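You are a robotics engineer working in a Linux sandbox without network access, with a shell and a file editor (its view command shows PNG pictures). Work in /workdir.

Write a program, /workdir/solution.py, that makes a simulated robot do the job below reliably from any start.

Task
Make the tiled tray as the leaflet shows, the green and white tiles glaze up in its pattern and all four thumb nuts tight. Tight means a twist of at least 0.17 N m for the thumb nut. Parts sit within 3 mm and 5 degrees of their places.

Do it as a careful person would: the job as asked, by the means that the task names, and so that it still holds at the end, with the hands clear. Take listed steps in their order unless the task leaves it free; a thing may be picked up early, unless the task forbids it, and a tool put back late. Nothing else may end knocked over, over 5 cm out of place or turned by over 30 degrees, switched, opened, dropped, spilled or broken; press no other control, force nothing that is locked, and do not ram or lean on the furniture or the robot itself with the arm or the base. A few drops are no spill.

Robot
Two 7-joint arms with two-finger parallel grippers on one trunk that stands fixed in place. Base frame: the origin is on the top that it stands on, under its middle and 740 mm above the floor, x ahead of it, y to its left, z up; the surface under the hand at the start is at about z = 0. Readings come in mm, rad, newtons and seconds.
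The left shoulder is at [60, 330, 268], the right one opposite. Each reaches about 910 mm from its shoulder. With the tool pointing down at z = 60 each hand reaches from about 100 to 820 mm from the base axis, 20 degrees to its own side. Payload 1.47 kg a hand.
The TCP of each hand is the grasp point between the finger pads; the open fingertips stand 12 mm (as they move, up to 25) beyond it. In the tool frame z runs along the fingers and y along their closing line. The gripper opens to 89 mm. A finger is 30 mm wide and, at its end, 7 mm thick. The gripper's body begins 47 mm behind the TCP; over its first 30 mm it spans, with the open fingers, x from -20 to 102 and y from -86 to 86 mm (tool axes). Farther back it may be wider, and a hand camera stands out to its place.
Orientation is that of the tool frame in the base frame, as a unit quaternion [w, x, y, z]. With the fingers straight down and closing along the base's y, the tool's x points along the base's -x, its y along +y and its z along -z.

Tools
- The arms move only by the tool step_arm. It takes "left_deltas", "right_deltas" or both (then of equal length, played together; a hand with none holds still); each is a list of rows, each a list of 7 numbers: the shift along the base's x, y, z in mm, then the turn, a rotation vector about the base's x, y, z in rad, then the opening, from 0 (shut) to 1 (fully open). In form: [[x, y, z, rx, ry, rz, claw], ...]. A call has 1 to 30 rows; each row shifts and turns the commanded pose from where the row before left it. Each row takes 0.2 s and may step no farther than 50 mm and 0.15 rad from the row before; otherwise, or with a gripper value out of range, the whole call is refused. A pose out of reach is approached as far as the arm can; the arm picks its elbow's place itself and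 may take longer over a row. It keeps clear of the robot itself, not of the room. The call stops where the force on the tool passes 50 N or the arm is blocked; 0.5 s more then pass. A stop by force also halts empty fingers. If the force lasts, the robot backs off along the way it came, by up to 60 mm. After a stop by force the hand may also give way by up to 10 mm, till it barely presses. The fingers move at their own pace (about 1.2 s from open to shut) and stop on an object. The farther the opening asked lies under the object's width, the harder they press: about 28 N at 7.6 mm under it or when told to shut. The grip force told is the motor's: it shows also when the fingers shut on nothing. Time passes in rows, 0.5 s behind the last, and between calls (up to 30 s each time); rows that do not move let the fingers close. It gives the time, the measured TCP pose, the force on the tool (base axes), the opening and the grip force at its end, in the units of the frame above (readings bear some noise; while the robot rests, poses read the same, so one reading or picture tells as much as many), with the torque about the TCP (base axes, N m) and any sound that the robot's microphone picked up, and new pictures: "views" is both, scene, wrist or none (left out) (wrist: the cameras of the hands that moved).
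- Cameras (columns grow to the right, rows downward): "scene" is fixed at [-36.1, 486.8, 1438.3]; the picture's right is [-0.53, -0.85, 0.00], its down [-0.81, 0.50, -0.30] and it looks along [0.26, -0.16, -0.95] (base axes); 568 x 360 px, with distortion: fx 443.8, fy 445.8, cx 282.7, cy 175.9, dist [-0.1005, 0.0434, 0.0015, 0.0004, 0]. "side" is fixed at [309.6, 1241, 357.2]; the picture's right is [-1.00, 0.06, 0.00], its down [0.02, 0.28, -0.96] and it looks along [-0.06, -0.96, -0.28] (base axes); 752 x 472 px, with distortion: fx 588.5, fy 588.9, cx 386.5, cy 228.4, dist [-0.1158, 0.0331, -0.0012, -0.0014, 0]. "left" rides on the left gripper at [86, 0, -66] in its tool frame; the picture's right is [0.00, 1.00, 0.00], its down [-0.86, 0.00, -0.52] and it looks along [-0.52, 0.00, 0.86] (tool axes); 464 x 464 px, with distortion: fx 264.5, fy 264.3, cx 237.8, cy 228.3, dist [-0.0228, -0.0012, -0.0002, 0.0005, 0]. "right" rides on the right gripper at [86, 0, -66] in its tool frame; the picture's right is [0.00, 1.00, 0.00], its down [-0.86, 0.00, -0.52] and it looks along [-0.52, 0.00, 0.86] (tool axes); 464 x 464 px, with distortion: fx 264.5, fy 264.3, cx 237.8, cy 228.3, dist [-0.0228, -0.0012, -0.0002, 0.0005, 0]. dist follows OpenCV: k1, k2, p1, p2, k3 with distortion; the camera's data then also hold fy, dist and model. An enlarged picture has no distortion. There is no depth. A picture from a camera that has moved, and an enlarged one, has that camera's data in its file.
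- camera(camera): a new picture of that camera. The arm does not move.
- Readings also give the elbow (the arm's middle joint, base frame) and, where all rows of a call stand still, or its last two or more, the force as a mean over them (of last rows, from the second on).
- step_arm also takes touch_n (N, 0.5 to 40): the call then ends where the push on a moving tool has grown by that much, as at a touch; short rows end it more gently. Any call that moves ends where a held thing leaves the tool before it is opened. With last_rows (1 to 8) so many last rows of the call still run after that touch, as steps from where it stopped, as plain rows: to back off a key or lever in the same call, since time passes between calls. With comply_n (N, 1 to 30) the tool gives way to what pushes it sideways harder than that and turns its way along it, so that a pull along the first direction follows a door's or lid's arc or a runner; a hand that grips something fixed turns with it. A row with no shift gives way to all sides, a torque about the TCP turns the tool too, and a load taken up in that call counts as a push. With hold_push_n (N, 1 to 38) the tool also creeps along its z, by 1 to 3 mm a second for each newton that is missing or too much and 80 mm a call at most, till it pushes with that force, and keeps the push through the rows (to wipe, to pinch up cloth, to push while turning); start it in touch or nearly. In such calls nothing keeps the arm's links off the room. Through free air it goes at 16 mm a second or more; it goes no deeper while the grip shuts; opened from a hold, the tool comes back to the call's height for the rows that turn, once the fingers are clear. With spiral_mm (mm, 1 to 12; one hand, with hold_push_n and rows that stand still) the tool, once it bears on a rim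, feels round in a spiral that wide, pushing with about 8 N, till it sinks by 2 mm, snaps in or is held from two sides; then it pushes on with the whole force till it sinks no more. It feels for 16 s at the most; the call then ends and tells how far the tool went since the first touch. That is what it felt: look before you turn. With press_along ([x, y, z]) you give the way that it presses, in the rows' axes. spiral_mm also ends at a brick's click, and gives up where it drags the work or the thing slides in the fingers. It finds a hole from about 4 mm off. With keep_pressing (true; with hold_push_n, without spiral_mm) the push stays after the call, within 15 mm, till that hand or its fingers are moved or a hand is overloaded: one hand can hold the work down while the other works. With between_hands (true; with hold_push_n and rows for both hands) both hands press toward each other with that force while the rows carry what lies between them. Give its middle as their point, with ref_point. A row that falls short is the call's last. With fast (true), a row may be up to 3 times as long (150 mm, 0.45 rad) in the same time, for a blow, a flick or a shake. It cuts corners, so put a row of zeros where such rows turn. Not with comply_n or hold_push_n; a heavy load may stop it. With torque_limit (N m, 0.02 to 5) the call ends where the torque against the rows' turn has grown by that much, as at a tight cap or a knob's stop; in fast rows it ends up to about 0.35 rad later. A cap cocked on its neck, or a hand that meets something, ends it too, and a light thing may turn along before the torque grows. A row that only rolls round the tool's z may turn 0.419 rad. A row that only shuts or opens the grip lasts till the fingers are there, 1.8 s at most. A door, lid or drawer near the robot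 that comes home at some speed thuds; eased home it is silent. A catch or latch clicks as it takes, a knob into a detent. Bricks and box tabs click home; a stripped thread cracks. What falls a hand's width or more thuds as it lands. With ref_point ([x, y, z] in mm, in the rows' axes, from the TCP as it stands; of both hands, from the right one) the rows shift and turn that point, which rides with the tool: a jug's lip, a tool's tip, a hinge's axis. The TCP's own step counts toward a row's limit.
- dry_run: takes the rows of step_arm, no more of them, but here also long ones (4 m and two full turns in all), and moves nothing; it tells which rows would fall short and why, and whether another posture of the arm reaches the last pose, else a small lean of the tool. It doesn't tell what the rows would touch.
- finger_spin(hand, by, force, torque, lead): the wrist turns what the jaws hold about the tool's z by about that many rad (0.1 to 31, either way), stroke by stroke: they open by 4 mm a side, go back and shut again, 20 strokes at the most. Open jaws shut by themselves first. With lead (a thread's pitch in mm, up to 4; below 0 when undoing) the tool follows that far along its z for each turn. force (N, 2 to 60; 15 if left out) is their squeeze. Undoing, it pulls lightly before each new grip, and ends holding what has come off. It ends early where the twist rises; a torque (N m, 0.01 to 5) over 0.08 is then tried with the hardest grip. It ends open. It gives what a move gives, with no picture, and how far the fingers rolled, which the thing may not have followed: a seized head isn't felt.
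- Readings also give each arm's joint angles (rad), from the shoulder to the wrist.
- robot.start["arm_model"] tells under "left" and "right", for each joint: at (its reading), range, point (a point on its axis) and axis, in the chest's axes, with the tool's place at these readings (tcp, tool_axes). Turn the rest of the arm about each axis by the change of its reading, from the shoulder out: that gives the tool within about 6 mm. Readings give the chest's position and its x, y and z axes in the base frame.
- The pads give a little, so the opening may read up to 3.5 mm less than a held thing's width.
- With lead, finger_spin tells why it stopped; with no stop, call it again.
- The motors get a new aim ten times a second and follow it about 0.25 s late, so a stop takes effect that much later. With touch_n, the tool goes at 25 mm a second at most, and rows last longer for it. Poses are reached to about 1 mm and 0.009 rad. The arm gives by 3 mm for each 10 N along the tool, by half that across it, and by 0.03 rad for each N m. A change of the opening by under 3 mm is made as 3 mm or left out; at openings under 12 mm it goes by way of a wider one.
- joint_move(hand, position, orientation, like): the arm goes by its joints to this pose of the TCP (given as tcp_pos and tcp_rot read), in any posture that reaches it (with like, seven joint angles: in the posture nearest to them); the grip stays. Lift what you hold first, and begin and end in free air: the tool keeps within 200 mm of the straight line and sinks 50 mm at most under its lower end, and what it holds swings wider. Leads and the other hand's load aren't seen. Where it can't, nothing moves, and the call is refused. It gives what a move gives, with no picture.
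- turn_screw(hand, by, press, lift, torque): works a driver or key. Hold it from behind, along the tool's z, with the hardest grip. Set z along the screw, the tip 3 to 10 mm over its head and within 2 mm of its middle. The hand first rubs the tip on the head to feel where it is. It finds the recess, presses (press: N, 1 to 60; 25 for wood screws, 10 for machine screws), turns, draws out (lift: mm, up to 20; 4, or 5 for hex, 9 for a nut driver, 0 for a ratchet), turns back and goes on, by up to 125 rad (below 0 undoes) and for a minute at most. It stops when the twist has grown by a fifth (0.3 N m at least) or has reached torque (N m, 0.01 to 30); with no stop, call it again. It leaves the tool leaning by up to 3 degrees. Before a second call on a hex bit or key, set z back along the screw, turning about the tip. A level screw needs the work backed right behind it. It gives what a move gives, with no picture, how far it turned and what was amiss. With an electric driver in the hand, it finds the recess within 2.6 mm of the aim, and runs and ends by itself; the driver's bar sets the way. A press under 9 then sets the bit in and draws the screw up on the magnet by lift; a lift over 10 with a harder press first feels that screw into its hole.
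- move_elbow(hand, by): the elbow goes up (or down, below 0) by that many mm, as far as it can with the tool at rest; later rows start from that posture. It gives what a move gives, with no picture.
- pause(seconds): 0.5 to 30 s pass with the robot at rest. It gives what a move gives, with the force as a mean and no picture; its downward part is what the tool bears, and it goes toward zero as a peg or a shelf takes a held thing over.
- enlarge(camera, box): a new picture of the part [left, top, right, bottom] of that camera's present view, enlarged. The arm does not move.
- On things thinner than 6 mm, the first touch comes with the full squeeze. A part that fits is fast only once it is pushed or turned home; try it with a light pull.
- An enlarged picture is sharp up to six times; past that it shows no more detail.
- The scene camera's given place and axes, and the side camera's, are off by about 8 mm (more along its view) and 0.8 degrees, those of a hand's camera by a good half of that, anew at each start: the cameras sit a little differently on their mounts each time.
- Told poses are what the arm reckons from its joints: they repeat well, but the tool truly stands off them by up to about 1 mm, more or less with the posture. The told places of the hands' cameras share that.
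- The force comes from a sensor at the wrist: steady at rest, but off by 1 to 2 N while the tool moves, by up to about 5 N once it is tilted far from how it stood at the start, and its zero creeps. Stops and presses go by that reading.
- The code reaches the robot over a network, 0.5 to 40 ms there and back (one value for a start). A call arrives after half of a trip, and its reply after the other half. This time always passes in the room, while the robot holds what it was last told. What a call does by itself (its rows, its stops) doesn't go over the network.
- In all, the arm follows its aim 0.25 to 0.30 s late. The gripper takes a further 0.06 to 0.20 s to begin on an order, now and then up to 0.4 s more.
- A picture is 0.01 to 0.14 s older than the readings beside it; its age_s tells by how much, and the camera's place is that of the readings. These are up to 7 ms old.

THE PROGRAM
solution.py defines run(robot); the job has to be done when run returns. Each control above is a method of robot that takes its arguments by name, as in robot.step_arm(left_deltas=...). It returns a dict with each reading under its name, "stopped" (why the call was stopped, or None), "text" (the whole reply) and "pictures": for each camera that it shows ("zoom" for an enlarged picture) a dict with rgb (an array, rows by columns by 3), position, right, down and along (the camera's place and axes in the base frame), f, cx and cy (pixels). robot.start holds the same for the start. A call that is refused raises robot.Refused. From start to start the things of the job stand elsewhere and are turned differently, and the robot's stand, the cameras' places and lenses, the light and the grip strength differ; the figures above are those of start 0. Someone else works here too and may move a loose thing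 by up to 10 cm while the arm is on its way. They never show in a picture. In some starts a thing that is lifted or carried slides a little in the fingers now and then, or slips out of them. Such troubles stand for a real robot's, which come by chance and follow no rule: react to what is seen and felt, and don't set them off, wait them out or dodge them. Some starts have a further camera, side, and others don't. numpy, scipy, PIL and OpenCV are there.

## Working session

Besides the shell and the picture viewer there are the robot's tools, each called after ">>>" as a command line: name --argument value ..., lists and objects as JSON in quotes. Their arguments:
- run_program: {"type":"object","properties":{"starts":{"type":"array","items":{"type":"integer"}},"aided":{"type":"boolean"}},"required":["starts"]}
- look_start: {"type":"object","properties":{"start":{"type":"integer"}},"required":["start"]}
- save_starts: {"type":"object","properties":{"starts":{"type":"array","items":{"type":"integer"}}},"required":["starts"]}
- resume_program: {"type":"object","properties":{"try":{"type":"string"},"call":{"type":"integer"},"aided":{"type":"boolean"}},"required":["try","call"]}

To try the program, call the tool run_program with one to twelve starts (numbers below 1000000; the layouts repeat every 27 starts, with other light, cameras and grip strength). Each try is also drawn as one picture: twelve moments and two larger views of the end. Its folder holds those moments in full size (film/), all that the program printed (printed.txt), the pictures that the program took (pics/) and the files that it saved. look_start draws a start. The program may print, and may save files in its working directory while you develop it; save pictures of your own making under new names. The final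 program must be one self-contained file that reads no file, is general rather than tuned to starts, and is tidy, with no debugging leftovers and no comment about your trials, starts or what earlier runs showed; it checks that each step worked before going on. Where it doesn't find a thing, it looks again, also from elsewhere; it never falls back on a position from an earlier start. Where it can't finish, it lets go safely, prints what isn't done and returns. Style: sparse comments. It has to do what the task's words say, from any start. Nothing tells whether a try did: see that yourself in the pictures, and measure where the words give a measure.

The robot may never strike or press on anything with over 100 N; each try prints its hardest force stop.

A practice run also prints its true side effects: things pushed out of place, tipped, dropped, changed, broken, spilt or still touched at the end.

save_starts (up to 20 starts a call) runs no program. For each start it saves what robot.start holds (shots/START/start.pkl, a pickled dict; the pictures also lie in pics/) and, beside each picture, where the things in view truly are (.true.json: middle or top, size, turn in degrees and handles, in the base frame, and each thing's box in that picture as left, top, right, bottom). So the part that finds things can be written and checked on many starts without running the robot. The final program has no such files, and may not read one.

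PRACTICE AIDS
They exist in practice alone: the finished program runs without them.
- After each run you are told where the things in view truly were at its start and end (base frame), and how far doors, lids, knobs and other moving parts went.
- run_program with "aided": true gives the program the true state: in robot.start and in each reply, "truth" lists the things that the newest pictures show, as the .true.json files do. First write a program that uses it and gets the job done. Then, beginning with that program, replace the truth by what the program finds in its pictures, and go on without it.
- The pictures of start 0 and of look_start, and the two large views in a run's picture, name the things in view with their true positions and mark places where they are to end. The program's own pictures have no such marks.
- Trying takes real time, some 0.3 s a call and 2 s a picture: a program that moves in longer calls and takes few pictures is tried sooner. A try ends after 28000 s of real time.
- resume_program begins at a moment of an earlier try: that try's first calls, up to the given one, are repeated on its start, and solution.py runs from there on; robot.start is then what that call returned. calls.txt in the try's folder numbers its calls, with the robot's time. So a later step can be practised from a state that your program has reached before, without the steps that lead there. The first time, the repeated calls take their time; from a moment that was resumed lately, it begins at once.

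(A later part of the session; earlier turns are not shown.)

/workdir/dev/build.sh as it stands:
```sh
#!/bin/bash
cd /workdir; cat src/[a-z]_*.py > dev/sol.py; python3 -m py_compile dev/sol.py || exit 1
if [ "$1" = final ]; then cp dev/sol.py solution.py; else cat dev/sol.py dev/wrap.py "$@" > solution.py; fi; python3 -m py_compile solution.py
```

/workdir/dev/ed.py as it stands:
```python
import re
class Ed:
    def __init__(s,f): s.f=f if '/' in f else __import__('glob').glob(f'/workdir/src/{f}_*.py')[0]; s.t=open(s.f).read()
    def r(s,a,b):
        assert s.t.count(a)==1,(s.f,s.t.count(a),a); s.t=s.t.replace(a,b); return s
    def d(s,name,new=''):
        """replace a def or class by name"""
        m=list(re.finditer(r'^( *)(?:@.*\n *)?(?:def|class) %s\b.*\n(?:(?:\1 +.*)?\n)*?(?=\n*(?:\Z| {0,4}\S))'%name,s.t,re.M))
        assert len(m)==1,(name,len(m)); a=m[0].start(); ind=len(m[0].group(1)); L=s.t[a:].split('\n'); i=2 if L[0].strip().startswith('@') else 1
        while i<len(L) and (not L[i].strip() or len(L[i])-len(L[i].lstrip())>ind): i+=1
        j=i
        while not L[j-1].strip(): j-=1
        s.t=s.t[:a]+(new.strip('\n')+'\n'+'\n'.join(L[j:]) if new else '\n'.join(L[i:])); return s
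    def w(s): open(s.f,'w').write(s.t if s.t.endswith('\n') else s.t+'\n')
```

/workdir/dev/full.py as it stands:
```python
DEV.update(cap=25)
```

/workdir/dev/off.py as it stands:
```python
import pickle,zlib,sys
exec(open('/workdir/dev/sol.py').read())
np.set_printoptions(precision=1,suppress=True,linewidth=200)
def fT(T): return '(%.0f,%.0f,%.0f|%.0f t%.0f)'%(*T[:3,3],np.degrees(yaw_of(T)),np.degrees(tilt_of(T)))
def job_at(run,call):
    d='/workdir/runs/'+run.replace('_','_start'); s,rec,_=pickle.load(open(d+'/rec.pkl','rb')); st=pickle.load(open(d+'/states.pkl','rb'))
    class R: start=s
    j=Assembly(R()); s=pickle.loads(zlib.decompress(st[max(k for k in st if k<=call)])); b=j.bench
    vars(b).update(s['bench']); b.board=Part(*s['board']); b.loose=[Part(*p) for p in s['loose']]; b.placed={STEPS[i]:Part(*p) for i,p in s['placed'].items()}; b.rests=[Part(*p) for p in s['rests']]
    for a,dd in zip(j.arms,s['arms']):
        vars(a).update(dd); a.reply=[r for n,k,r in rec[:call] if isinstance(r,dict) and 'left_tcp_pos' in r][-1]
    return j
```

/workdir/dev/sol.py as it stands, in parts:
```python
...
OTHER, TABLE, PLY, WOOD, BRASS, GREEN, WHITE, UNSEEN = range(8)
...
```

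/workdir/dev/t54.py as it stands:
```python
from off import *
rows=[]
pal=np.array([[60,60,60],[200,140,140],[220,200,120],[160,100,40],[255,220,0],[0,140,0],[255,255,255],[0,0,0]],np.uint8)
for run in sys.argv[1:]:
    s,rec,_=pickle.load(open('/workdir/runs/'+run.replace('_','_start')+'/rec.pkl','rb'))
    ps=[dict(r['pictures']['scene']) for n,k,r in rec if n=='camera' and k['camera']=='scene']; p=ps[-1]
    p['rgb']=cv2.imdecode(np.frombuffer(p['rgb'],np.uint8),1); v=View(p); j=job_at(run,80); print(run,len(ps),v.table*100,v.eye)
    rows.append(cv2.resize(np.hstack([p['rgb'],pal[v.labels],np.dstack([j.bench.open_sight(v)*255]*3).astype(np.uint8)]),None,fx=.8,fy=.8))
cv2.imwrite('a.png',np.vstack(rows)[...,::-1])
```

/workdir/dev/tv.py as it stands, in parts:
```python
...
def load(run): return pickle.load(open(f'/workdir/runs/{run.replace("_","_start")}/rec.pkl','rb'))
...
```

View /workdir/dev/a.png

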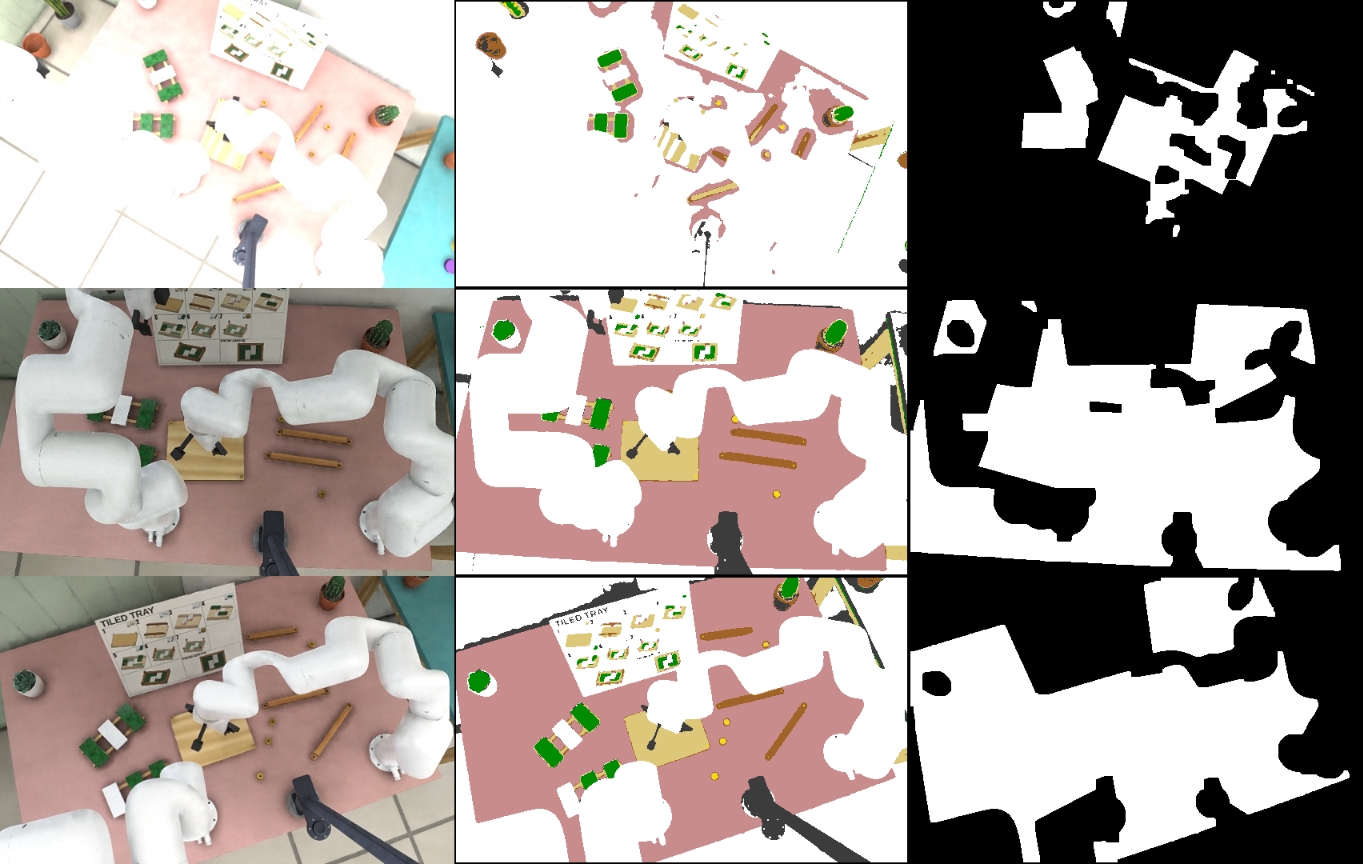

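```bash
cd /workdir/dev; cat > t55.py <<'EOF'
from off import *
import glob,os
seen=set(); rows=[]
for d in sorted(glob.glob('/workdir/runs/*/rec.pkl'),reverse=True):
    n=int(d.split('start')[1].split('/')[0])
    if n in seen: continue
    try: s,rec,_=pickle.load(open(d,'rb'))
    except Exception: continue
    seen.add(n); out={}
    for nm,k,r in rec[:70]:
        if nm=='camera' and isinstance(r,dict):
            c=k['camera']; im=r['pictures'][c]['rgb']
            if isinstance(im,bytes): im=cv2.imdecode(np.frombuffer(im,np.uint8),1)
            out.setdefault(c,[]).append(np.median(np.asarray(im)[::4,::4,0]))
    if len(out)==3: rows.append((n,*[int(np.median(out[c])) for c in ('scene','left','right')]))
rows=np.array(rows); print(len(rows))
for i,c in enumerate(('scene','left','right'),1):
    o=rows[rows[:,i].argsort()]; print(c,np.percentile(o[:,i],[10,50,90]),[tuple(map(int,r)) for r in o[:4]],[tuple(map(int,r)) for r in o[-7:]])
EOF
python3 t55.py
```

```text
83
scene [147.2 163.  178. ] [(145, 137, 185, 168), (134, 138, 181, 169), (125, 142, 176, 182), (169, 143, 199, 170)] [(195, 179, 203, 197), (1, 184, 191, 199), (116, 190, 194, 199), (130, 190, 168, 191), (171, 195, 197, 215), (204, 199, 205, 179), (214, 254, 186, 194)]
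left [165.  180.  199.8] [(165, 147, 146, 184), (19, 166, 156, 160), (120, 158, 156, 167), (140, 162, 161, 170)] [(85, 163, 202, 190), (195, 179, 203, 197), (204, 199, 205, 179), (135, 161, 205, 163), (128, 158, 206, 180), (117, 167, 213, 187), (82, 163, 232, 190)]
right [165.4 180.  198.6] [(127, 169, 174, 130), (210, 166, 197, 159), (144, 157, 173, 160), (19, 166, 156, 160)] [(142, 149, 200, 200), (202, 155, 170, 202), (191, 163, 181, 202), (213, 173, 187, 203), (141, 165, 179, 204), (122, 144, 178, 209), (171, 195, 197, 215)]
```

>>> save_starts --starts '[1000,1001,1002,1003,1004,1005,1006,1007,1008,1009,1010,1011,1012,1013,1014,1015,1016,1017,1018,1019]'

```text
shots/1000: start.pkl, pics/000_scene.true.json, pics/000_right.true.json, pics/000_left.true.json, pics/000_side.true.json
shots/1001: start.pkl, pics/000_scene.true.json, pics/000_right.true.json, pics/000_left.true.json, pics/000_side.true.json
shots/1002: start.pkl, pics/000_scene.true.json, pics/000_right.true.json, pics/000_left.true.json, pics/000_side.true.json
shots/1003: start.pkl, pics/000_scene.true.json, pics/000_right.true.json, pics/000_left.true.json, pics/000_side.true.json
shots/1004: start.pkl, pics/000_scene.true.json, pics/000_right.true.json, pics/000_left.true.json, pics/000_side.true.json
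shots/1005: start.pkl, pics/000_scene.true.json, pics/000_right.true.json, pics/000_left.true.json, pics/000_side.true.json
shots/1006: start.pkl, pics/000_scene.true.json, pics/000_right.true.json, pics/000_left.true.json, pics/000_side.true.json
shots/1007: start.pkl, pics/000_scene.true.json, pics/000_right.true.json, pics/000_left.true.json, pics/000_side.true.json
shots/1008: start.pkl, pics/000_scene.true.json, pics/000_right.true.json, pics/000_left.true.json, pics/000_side.true.json
shots/1009: start.pkl, pics/000_scene.true.json, pics/000_right.true.json, pics/000_left.true.json, pics/000_side.true.json
shots/1010: start.pkl, pics/000_scene.true.json, pics/000_right.true.json, pics/000_left.true.json, pics/000_side.true.json
shots/1011: start.pkl, pics/000_scene.true.json, pics/000_right.true.json, pics/000_left.true.json, pics/000_side.true.json
shots/1012: start.pkl, pics/000_scene.true.json, pics/000_right.true.json, pics/000_left.true.json, pics/000_side.true.json
shots/1013: start.pkl, pics/000_scene.true.json, pics/000_right.true.json, pics/000_left.true.json, pics/000_side.true.json
shots/1014: start.pkl, pics/000_scene.true.json, pics/000_right.true.json, pics/000_left.true.json, pics/000_side.true.json
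shots/1015: start.pkl, pics/000_scene.true.json, pics/000_right.true.json, pics/000_left.true.json, pics/000_side.true.json
shots/1016: start.pkl, pics/000_scene.true.json, pics/000_right.true.json, pics/000_left.true.json, pics/000_side.true.json
shots/1017: start.pkl, pics/000_scene.true.json, pics/000_right.true.json, pics/000_left.true.json, pics/000_side.true.json
shots/1018: start.pkl, pics/000_scene.true.json, pics/000_right.true.json, pics/000_left.true.json, pics/000_side.true.json
shots/1019: start.pkl, pics/000_scene.true.json, pics/000_right.true.json, pics/000_left.true.json, pics/000_side.true.json
```

```bash
du -sh /workdir/shots/1000
```

```text
4.2M	/workdir/shots/1000
```

```bash
cd /workdir/dev; cat > t56.py <<'EOF'
from off import *
import glob,os
S={}
for d in sorted(glob.glob('/workdir/runs/*/rec.pkl'),reverse=True):
    n=int(d.split('start')[1].split('/')[0])
    if n in S: continue
    try: s,rec,_=pickle.load(open(d,'rb'))
    except Exception: continue
    if s['clock']<1 and 'scene' in s['pictures']: S[n]=s['pictures']
    if n in (214,82,127):
        for c in ('scene','left','right'): print(n,c,[int(np.median(cv2.imdecode(np.frombuffer(r['pictures'][c]['rgb'],np.uint8),1)[...,0])) for nm,k,r in rec if nm=='camera' and k['camera']==c][:14],int(np.median(s['pictures'][c]['rgb'][...,0])))
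for d in glob.glob('/workdir/shots/*/start.pkl'): S[int(d.split('/')[3])]=pickle.load(open(d,'rb'))['pictures']
print(len(S))
for c in ('scene','side','left','right'):
    o=sorted((int(np.asarray(p[c]['rgb']).mean()),n,int(100*(np.asarray(p[c]['rgb']).max(-1)>250).mean())) for n,p in S.items() if c in p); print(c,len(o),o[:4],o[len(o)//2],o[-7:])
EOF
python3 t56.py
```

```text
214 scene [255, 255, 254, 254] 255
214 left [195, 179, 187, 188, 186, 181, 197, 161, 190, 186, 168, 206, 179, 157] 170
214 right [190, 198, 202, 185, 199, 213, 182, 191, 165, 207, 213, 194, 182, 185] 193
127 scene [171, 170, 168, 165] 171
127 left [176, 175, 182, 167, 179, 173, 188, 163, 149, 156, 147, 165, 179, 175] 165
127 right [128, 113, 132, 129, 157, 138, 115, 117, 134, 122, 126, 134, 135, 135] 122
82 scene [164, 163, 163, 162] 164
82 left [222, 233, 243, 232, 219, 232, 234, 241, 216, 208, 231, 233, 205, 245] 241
82 right [183, 185, 166, 199, 193, 190, 192, 183, 182, 199, 184, 187, 167, 162] 187
122
scene 122 [(113, 1001, 0), (115, 145, 0), (126, 134, 0), (127, 25, 0)] (146, 1009, 0) [(168, 104, 9), (168, 1005, 5), (170, 116, 9), (170, 130, 6), (170, 1011, 7), (172, 1, 8), (239, 214, 85)]
side 122 [(121, 107, 0), (123, 209, 0), (124, 109, 0), (128, 165, 0)] (146, 197, 3) [(160, 145, 4), (160, 172, 1), (162, 117, 0), (164, 14, 5), (164, 151, 3), (164, 203, 4), (175, 1005, 6)]
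left 122 [(114, 120, 0), (114, 141, 0), (117, 26, 0), (120, 24, 0)] (141, 1010, 0) [(162, 135, 6), (163, 142, 12), (167, 128, 9), (167, 195, 11), (173, 1, 37), (176, 133, 21), (179, 82, 32)]
right 122 [(98, 127, 0), (114, 121, 0), (115, 145, 0), (123, 1011, 0)] (141, 204, 0) [(162, 195, 0), (162, 1017, 2), (163, 209, 5), (164, 10, 1), (165, 191, 0), (171, 1014, 13), (182, 4, 19)]
```

```bash
cd /workdir && python3 - <<'EOF'
import sys; sys.path.insert(0,'/workdir/dev')
from ed import Ed
Ed('a').r("""        self.labels[[0, 1, -2, -1]] =""","""        if np.median(self.rgb[..., 0]) > 250:  # overexposed, so only a tinge of the table's pink is left
            self.labels[(self.labels == WHITE) & (colours[..., 0] > colours[..., 1].clip(0) + 0.03)] = TABLE
        self.labels[[0, 1, -2, -1]] =""").w()
EOF
dev/build.sh dev/full.py; cd dev; python3 t54.py 038_214; cd ..; cat dev/mkres.py; grep -h BUILD runs/038_start209/out.txt | tail -1; grep -h BUILD runs/038_start206/out.txt | tail -1; grep -c wring runs/03[78]*/out.txt | tr '\n' ' '; W=150 dev/lg 038_209 560 630 "go \|unwind\|track"
```

```text
038_214 4 [ 23.   3. 500.] [ 105.9  165.6 1175.2]
# mkres.py RUN CALL -> dev/res.py ; resume at the printed call
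import sys,pickle,base64
S=pickle.load(open('/workdir/runs/%s/states.pkl'%sys.argv[1].replace('_','_start'),'rb')); i=max(k for k in S if k<=int(sys.argv[2])); print('call',i)
open('/workdir/dev/res.py','w').write("DEV['state']=pickle.loads(zlib.decompress(base64.b64decode(%r)))\n"%base64.b64encode(S[i]))
 578 1246  BUILD 13
 612 1261  BUILD 13
runs/037_start189/out.txt:0 runs/037_start191/out.txt:0 runs/037_start192/out.txt:0 runs/037_start193/out.txt:0 runs/037_start194/out.txt:0 runs/037_start196/out.txt:2 runs/037_start198/out.txt:0 runs/037_start199/out.txt:3 runs/037_start202/out.txt:1 runs/037_start205/out.txt:0 runs/037_start212/out.txt:0 runs/037_start215/out.txt:0 runs/038_start190/out.txt:0 runs/038_start195/out.txt:0 runs/038_start197/out.txt:1 runs/038_start200/out.txt:4 runs/038_start203/out.txt:2 runs/038_start204/out.txt:1 runs/038_start206/out.txt:0 runs/038_start207/out.txt:0 runs/038_start209/out.txt:0 runs/038_start210/out.txt:3 runs/038_start213/out.txt:0 runs/038_start214/out.txt:2 561 spin 2.05 0.25 -> False F[-0.2 0.2 -0.3] open32.8
563 spin 2.05 0.25 -> False F[-0.4 0.3 -0.4] open32.8
565 spin 2.05 0.25 -> False F[-0.2 0.4 -0.4] open32.5
567 STOP finger_spin the twist at the wrist rose to the torque asked for
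567 spin 2.05 0.25 -> True F[-0.3 0.2 -0.3] open32.5
570 drag gt(222.9,117.6,10.0|-115.3) [(222.9,117.6,10.0|-115.3) (223.3,119.0,10.0|-115.5) (223.3,119.0,10.0|-115.5)]
573 touch (222.9,117.6,41.0|154.7) 4 -> -0.18 F[-0.2 0.3 -0.3] dev[-0.1 -0.5 -7.7] open55.9
578 put_in S13
578 pick R tn(166.4,163.8,0.0|64.3) (0.0,0.0,31.4|-0.0) 1.57 40.00
587 touch (167.3,164.2,31.4|155.2) 0 -> 0.64 F[-0.6 1.2 0.5] dev[-0.2 0.1 1.5] open40.0
591 gauge_load R -> ['0.99/0.59/0.90'] grasp(-0.7,-0.2,-31.7|0.0 t0.6) 
597 touch (417.5,205.6,61.7|4.3 t0.6) -2 -> 6.19 F[0. 1. 0.8] dev[-0.1 -0.6 -2.4] open22.1
601 start_thread R (417.5,205.6,61.7|4.3 t0.6) -> True F[ 0.4 2. -1.7] open22.1
602 tighten S13 R (416.5,205.3,30.0|4.3)
612 spin 2.05 0.25 -> False F[-0.9 1.2 0.6] open32.8
614 spin 2.05 0.25 -> False F[-0.5 1.1 0.5] open32.8
616 spin 2.05 0.25 -> False F[-0.8 1.2 0.5] open32.8
618 spin 2.05 0.25 -> False F[-0.8 1.2 0.5] open32.8
620 spin 2.05 0.25 -> False F[-0.5 1.3 0.3] open32.8
622 STOP finger_spin the twist at the wrist rose to the torque asked for
622 spin 2.05 0.25 -> True F[-0.7 1.1 0.5] open33.5
625 free_hands
```

View /workdir/dev/a.png

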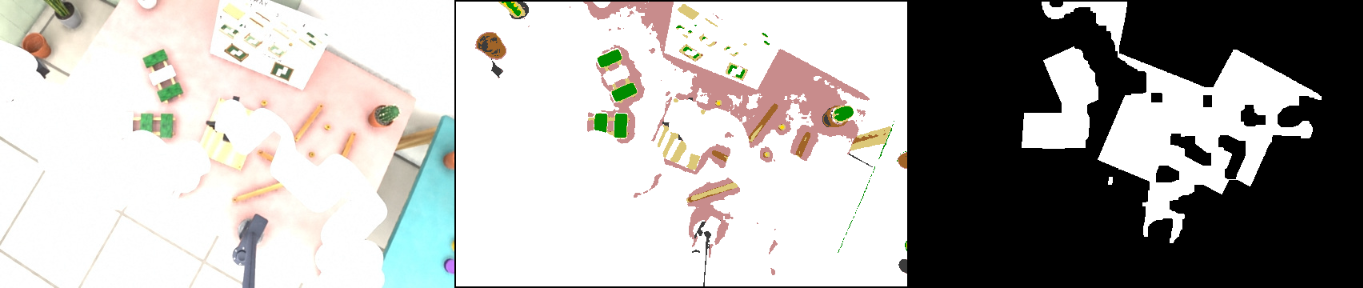

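```bash
cd /workdir && sed -i 's/colours\[..., 1\].clip(0) + 0.03)/colours[..., 1].clip(0) + 0.012)/' src/a_vision.py && dev/build.sh dev/full.py; cd dev; python3 t54.py 038_214; cd ..; python3 - <<'EOF'
import glob,re
for f in sorted(glob.glob('/workdir/runs/03[78]*/out.txt')):
    s=''
    for l in open(f):
        w=l.split()
        if len(w)<3: continue
        if w[2]=='tighten': s+=' '+w[4] if len(w)>4 else ' ?'
        if w[2]=='spin': s+='S' if 'True' in l else 's'
        if w[2]=='wring': s+='W' if 'True' in l else 'w'
    print(f.split('/')[3][9:],s)
EOF
```

```text
038_214 4 [ 23.   3. 500.] [ 105.9  165.6 1175.2]
189  LsssssS LsssssS LsssssS RsssssS
191  LssssssS LsssssssS RsssssS LssssssS
192  LsssssS LsssssS LssssssS LsssssssS
193  LssssssS RssssssS LsssssssS LssssssS
194  RsssssS LsssssS RsssssssS RsssssS
196  LsssssS LsssssssssW LsssssssssW RssssssS
198  LsssssS RsssssS LssssssS RsssssS
199  RsssssssssW LssssssssS LsssssssssW LsssssssssW
202  RsssssssssW RssssssS LsssssS RssssssS
205  RssssssS RsssssssS LsssssS LsssssS
212  LssssssS LssssssS LsssssS LssssssS
215  LsssssS RsssssS RsssssS LssssssS
190  LsssssS RssssssS LssssssS LsssssS
195  RssssssS RsssssssS RsssssS LsssssS
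197  RsssssssS RsssssssS LsssssS RsssssssssW
200  RsssssssssW RsssssssssW RsssssssssW RsssssssssW
203  LsssssssssW LsssssssssW LssssssS LsssssssS
204  LsssssS LssssssS RsssssssssW LssssssssS
206  RssssssssS LssssssS LsssssS RsssssS
207  RsssssS LsssssS LsssssS RssssssS
209  LssssssS RssssssS LsssssS RsssssS
210  RsssssssssW LsssssssssW RsssssS LsssssssssW
213  RsssssS LsssssS LsssssS RsssssS
214  LssssssssS LsssssssssW LsssssssssW RssssssssS
```

View /workdir/dev/a.png

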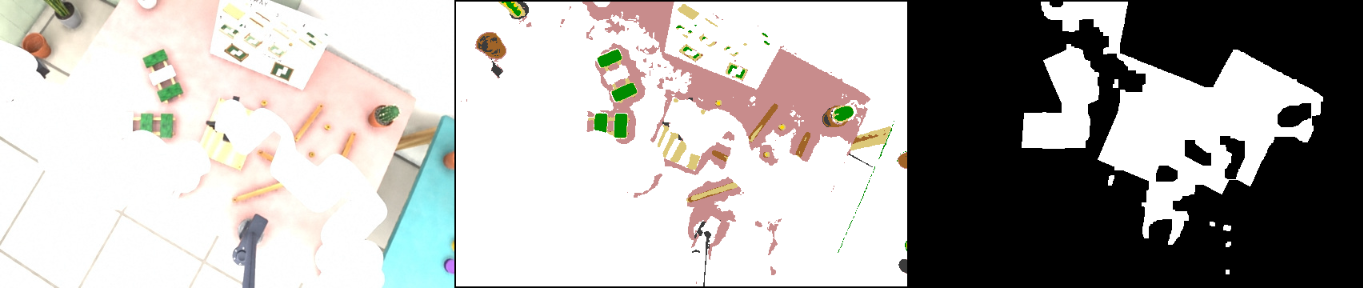

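```bash
cd /workdir; ls; ls dev keep; cat dev/build.sh; wc -l src/*; diff -r src keep/src_038
```

```text
__pycache__
dev
keep
pics
runs
shots
solution.py
src
start0
dev:
E13.npy
__pycache__
a.png
build.sh
cal.py
cat.py
col.py
dr.py
drops.py
e1.py
e2.py
e3.py
e4.py
e5.py
e6.py
e7.py
ed.py
fake.py
fit0.py
full.py
inject.py
kin0.py
lg
lib0.py
lib1.py
m0.png
m1.png
m2.png
mkres.py
mont.py
off.py
quick.py
replay.py
res.py
show.py
sol.py
sol_old.py
t1.py
t10.py
t11.py
t12.py
t13.py
t14.py
t15.py
t16.py
t17.py
t18.py
t19.py
t2.py
t20.py
t21.py
t22.py
t23.py
t24.py
t25.py
t26.py
t27.py
t28.py
t29.py
t3.py
t30.py
t31.py
t32.py
t33.py
t34.py
t35.py
t36.py
t37.py
t38.py
t39.py
t4.py
t40.py
t41.py
t42.py
t43.py
t44.py
t45.py
t46.py
t47.py
t48.py
t49.py
t5.py
t50.py
t51.py
t52.py
t53.py
t54.py
t55.py
t56.py
t6.py
t7.py
t8.py
t9.py
truth.py
tv.py
wrap.py
x1.py
x2.py

keep:
src_021
src_022
src_024
src_026
src_027
src_028
src_031
src_032
src_035
src_037
src_038
#!/bin/bash
cd /workdir; cat src/[a-z]_*.py > dev/sol.py; python3 -m py_compile dev/sol.py || exit 1
if [ "$1" = final ]; then cp dev/sol.py solution.py; else cat dev/sol.py dev/wrap.py "$@" > solution.py; fi; python3 -m py_compile solution.py
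  569 src/a_vision.py
  222 src/b_arm.py
  254 src/c_bench.py
  306 src/d_rig.py
  609 src/e_job.py
 1960 total
diff -r src/a_vision.py keep/src_038/a_vision.py
257,258d256
<         if np.median(self.rgb[..., 0]) > 250:  # overexposed, so only a tinge of the table's pink is left
<             self.labels[(self.labels == WHITE) & (colours[..., 0] > colours[..., 1].clip(0) + 0.012)] = TABLE
```

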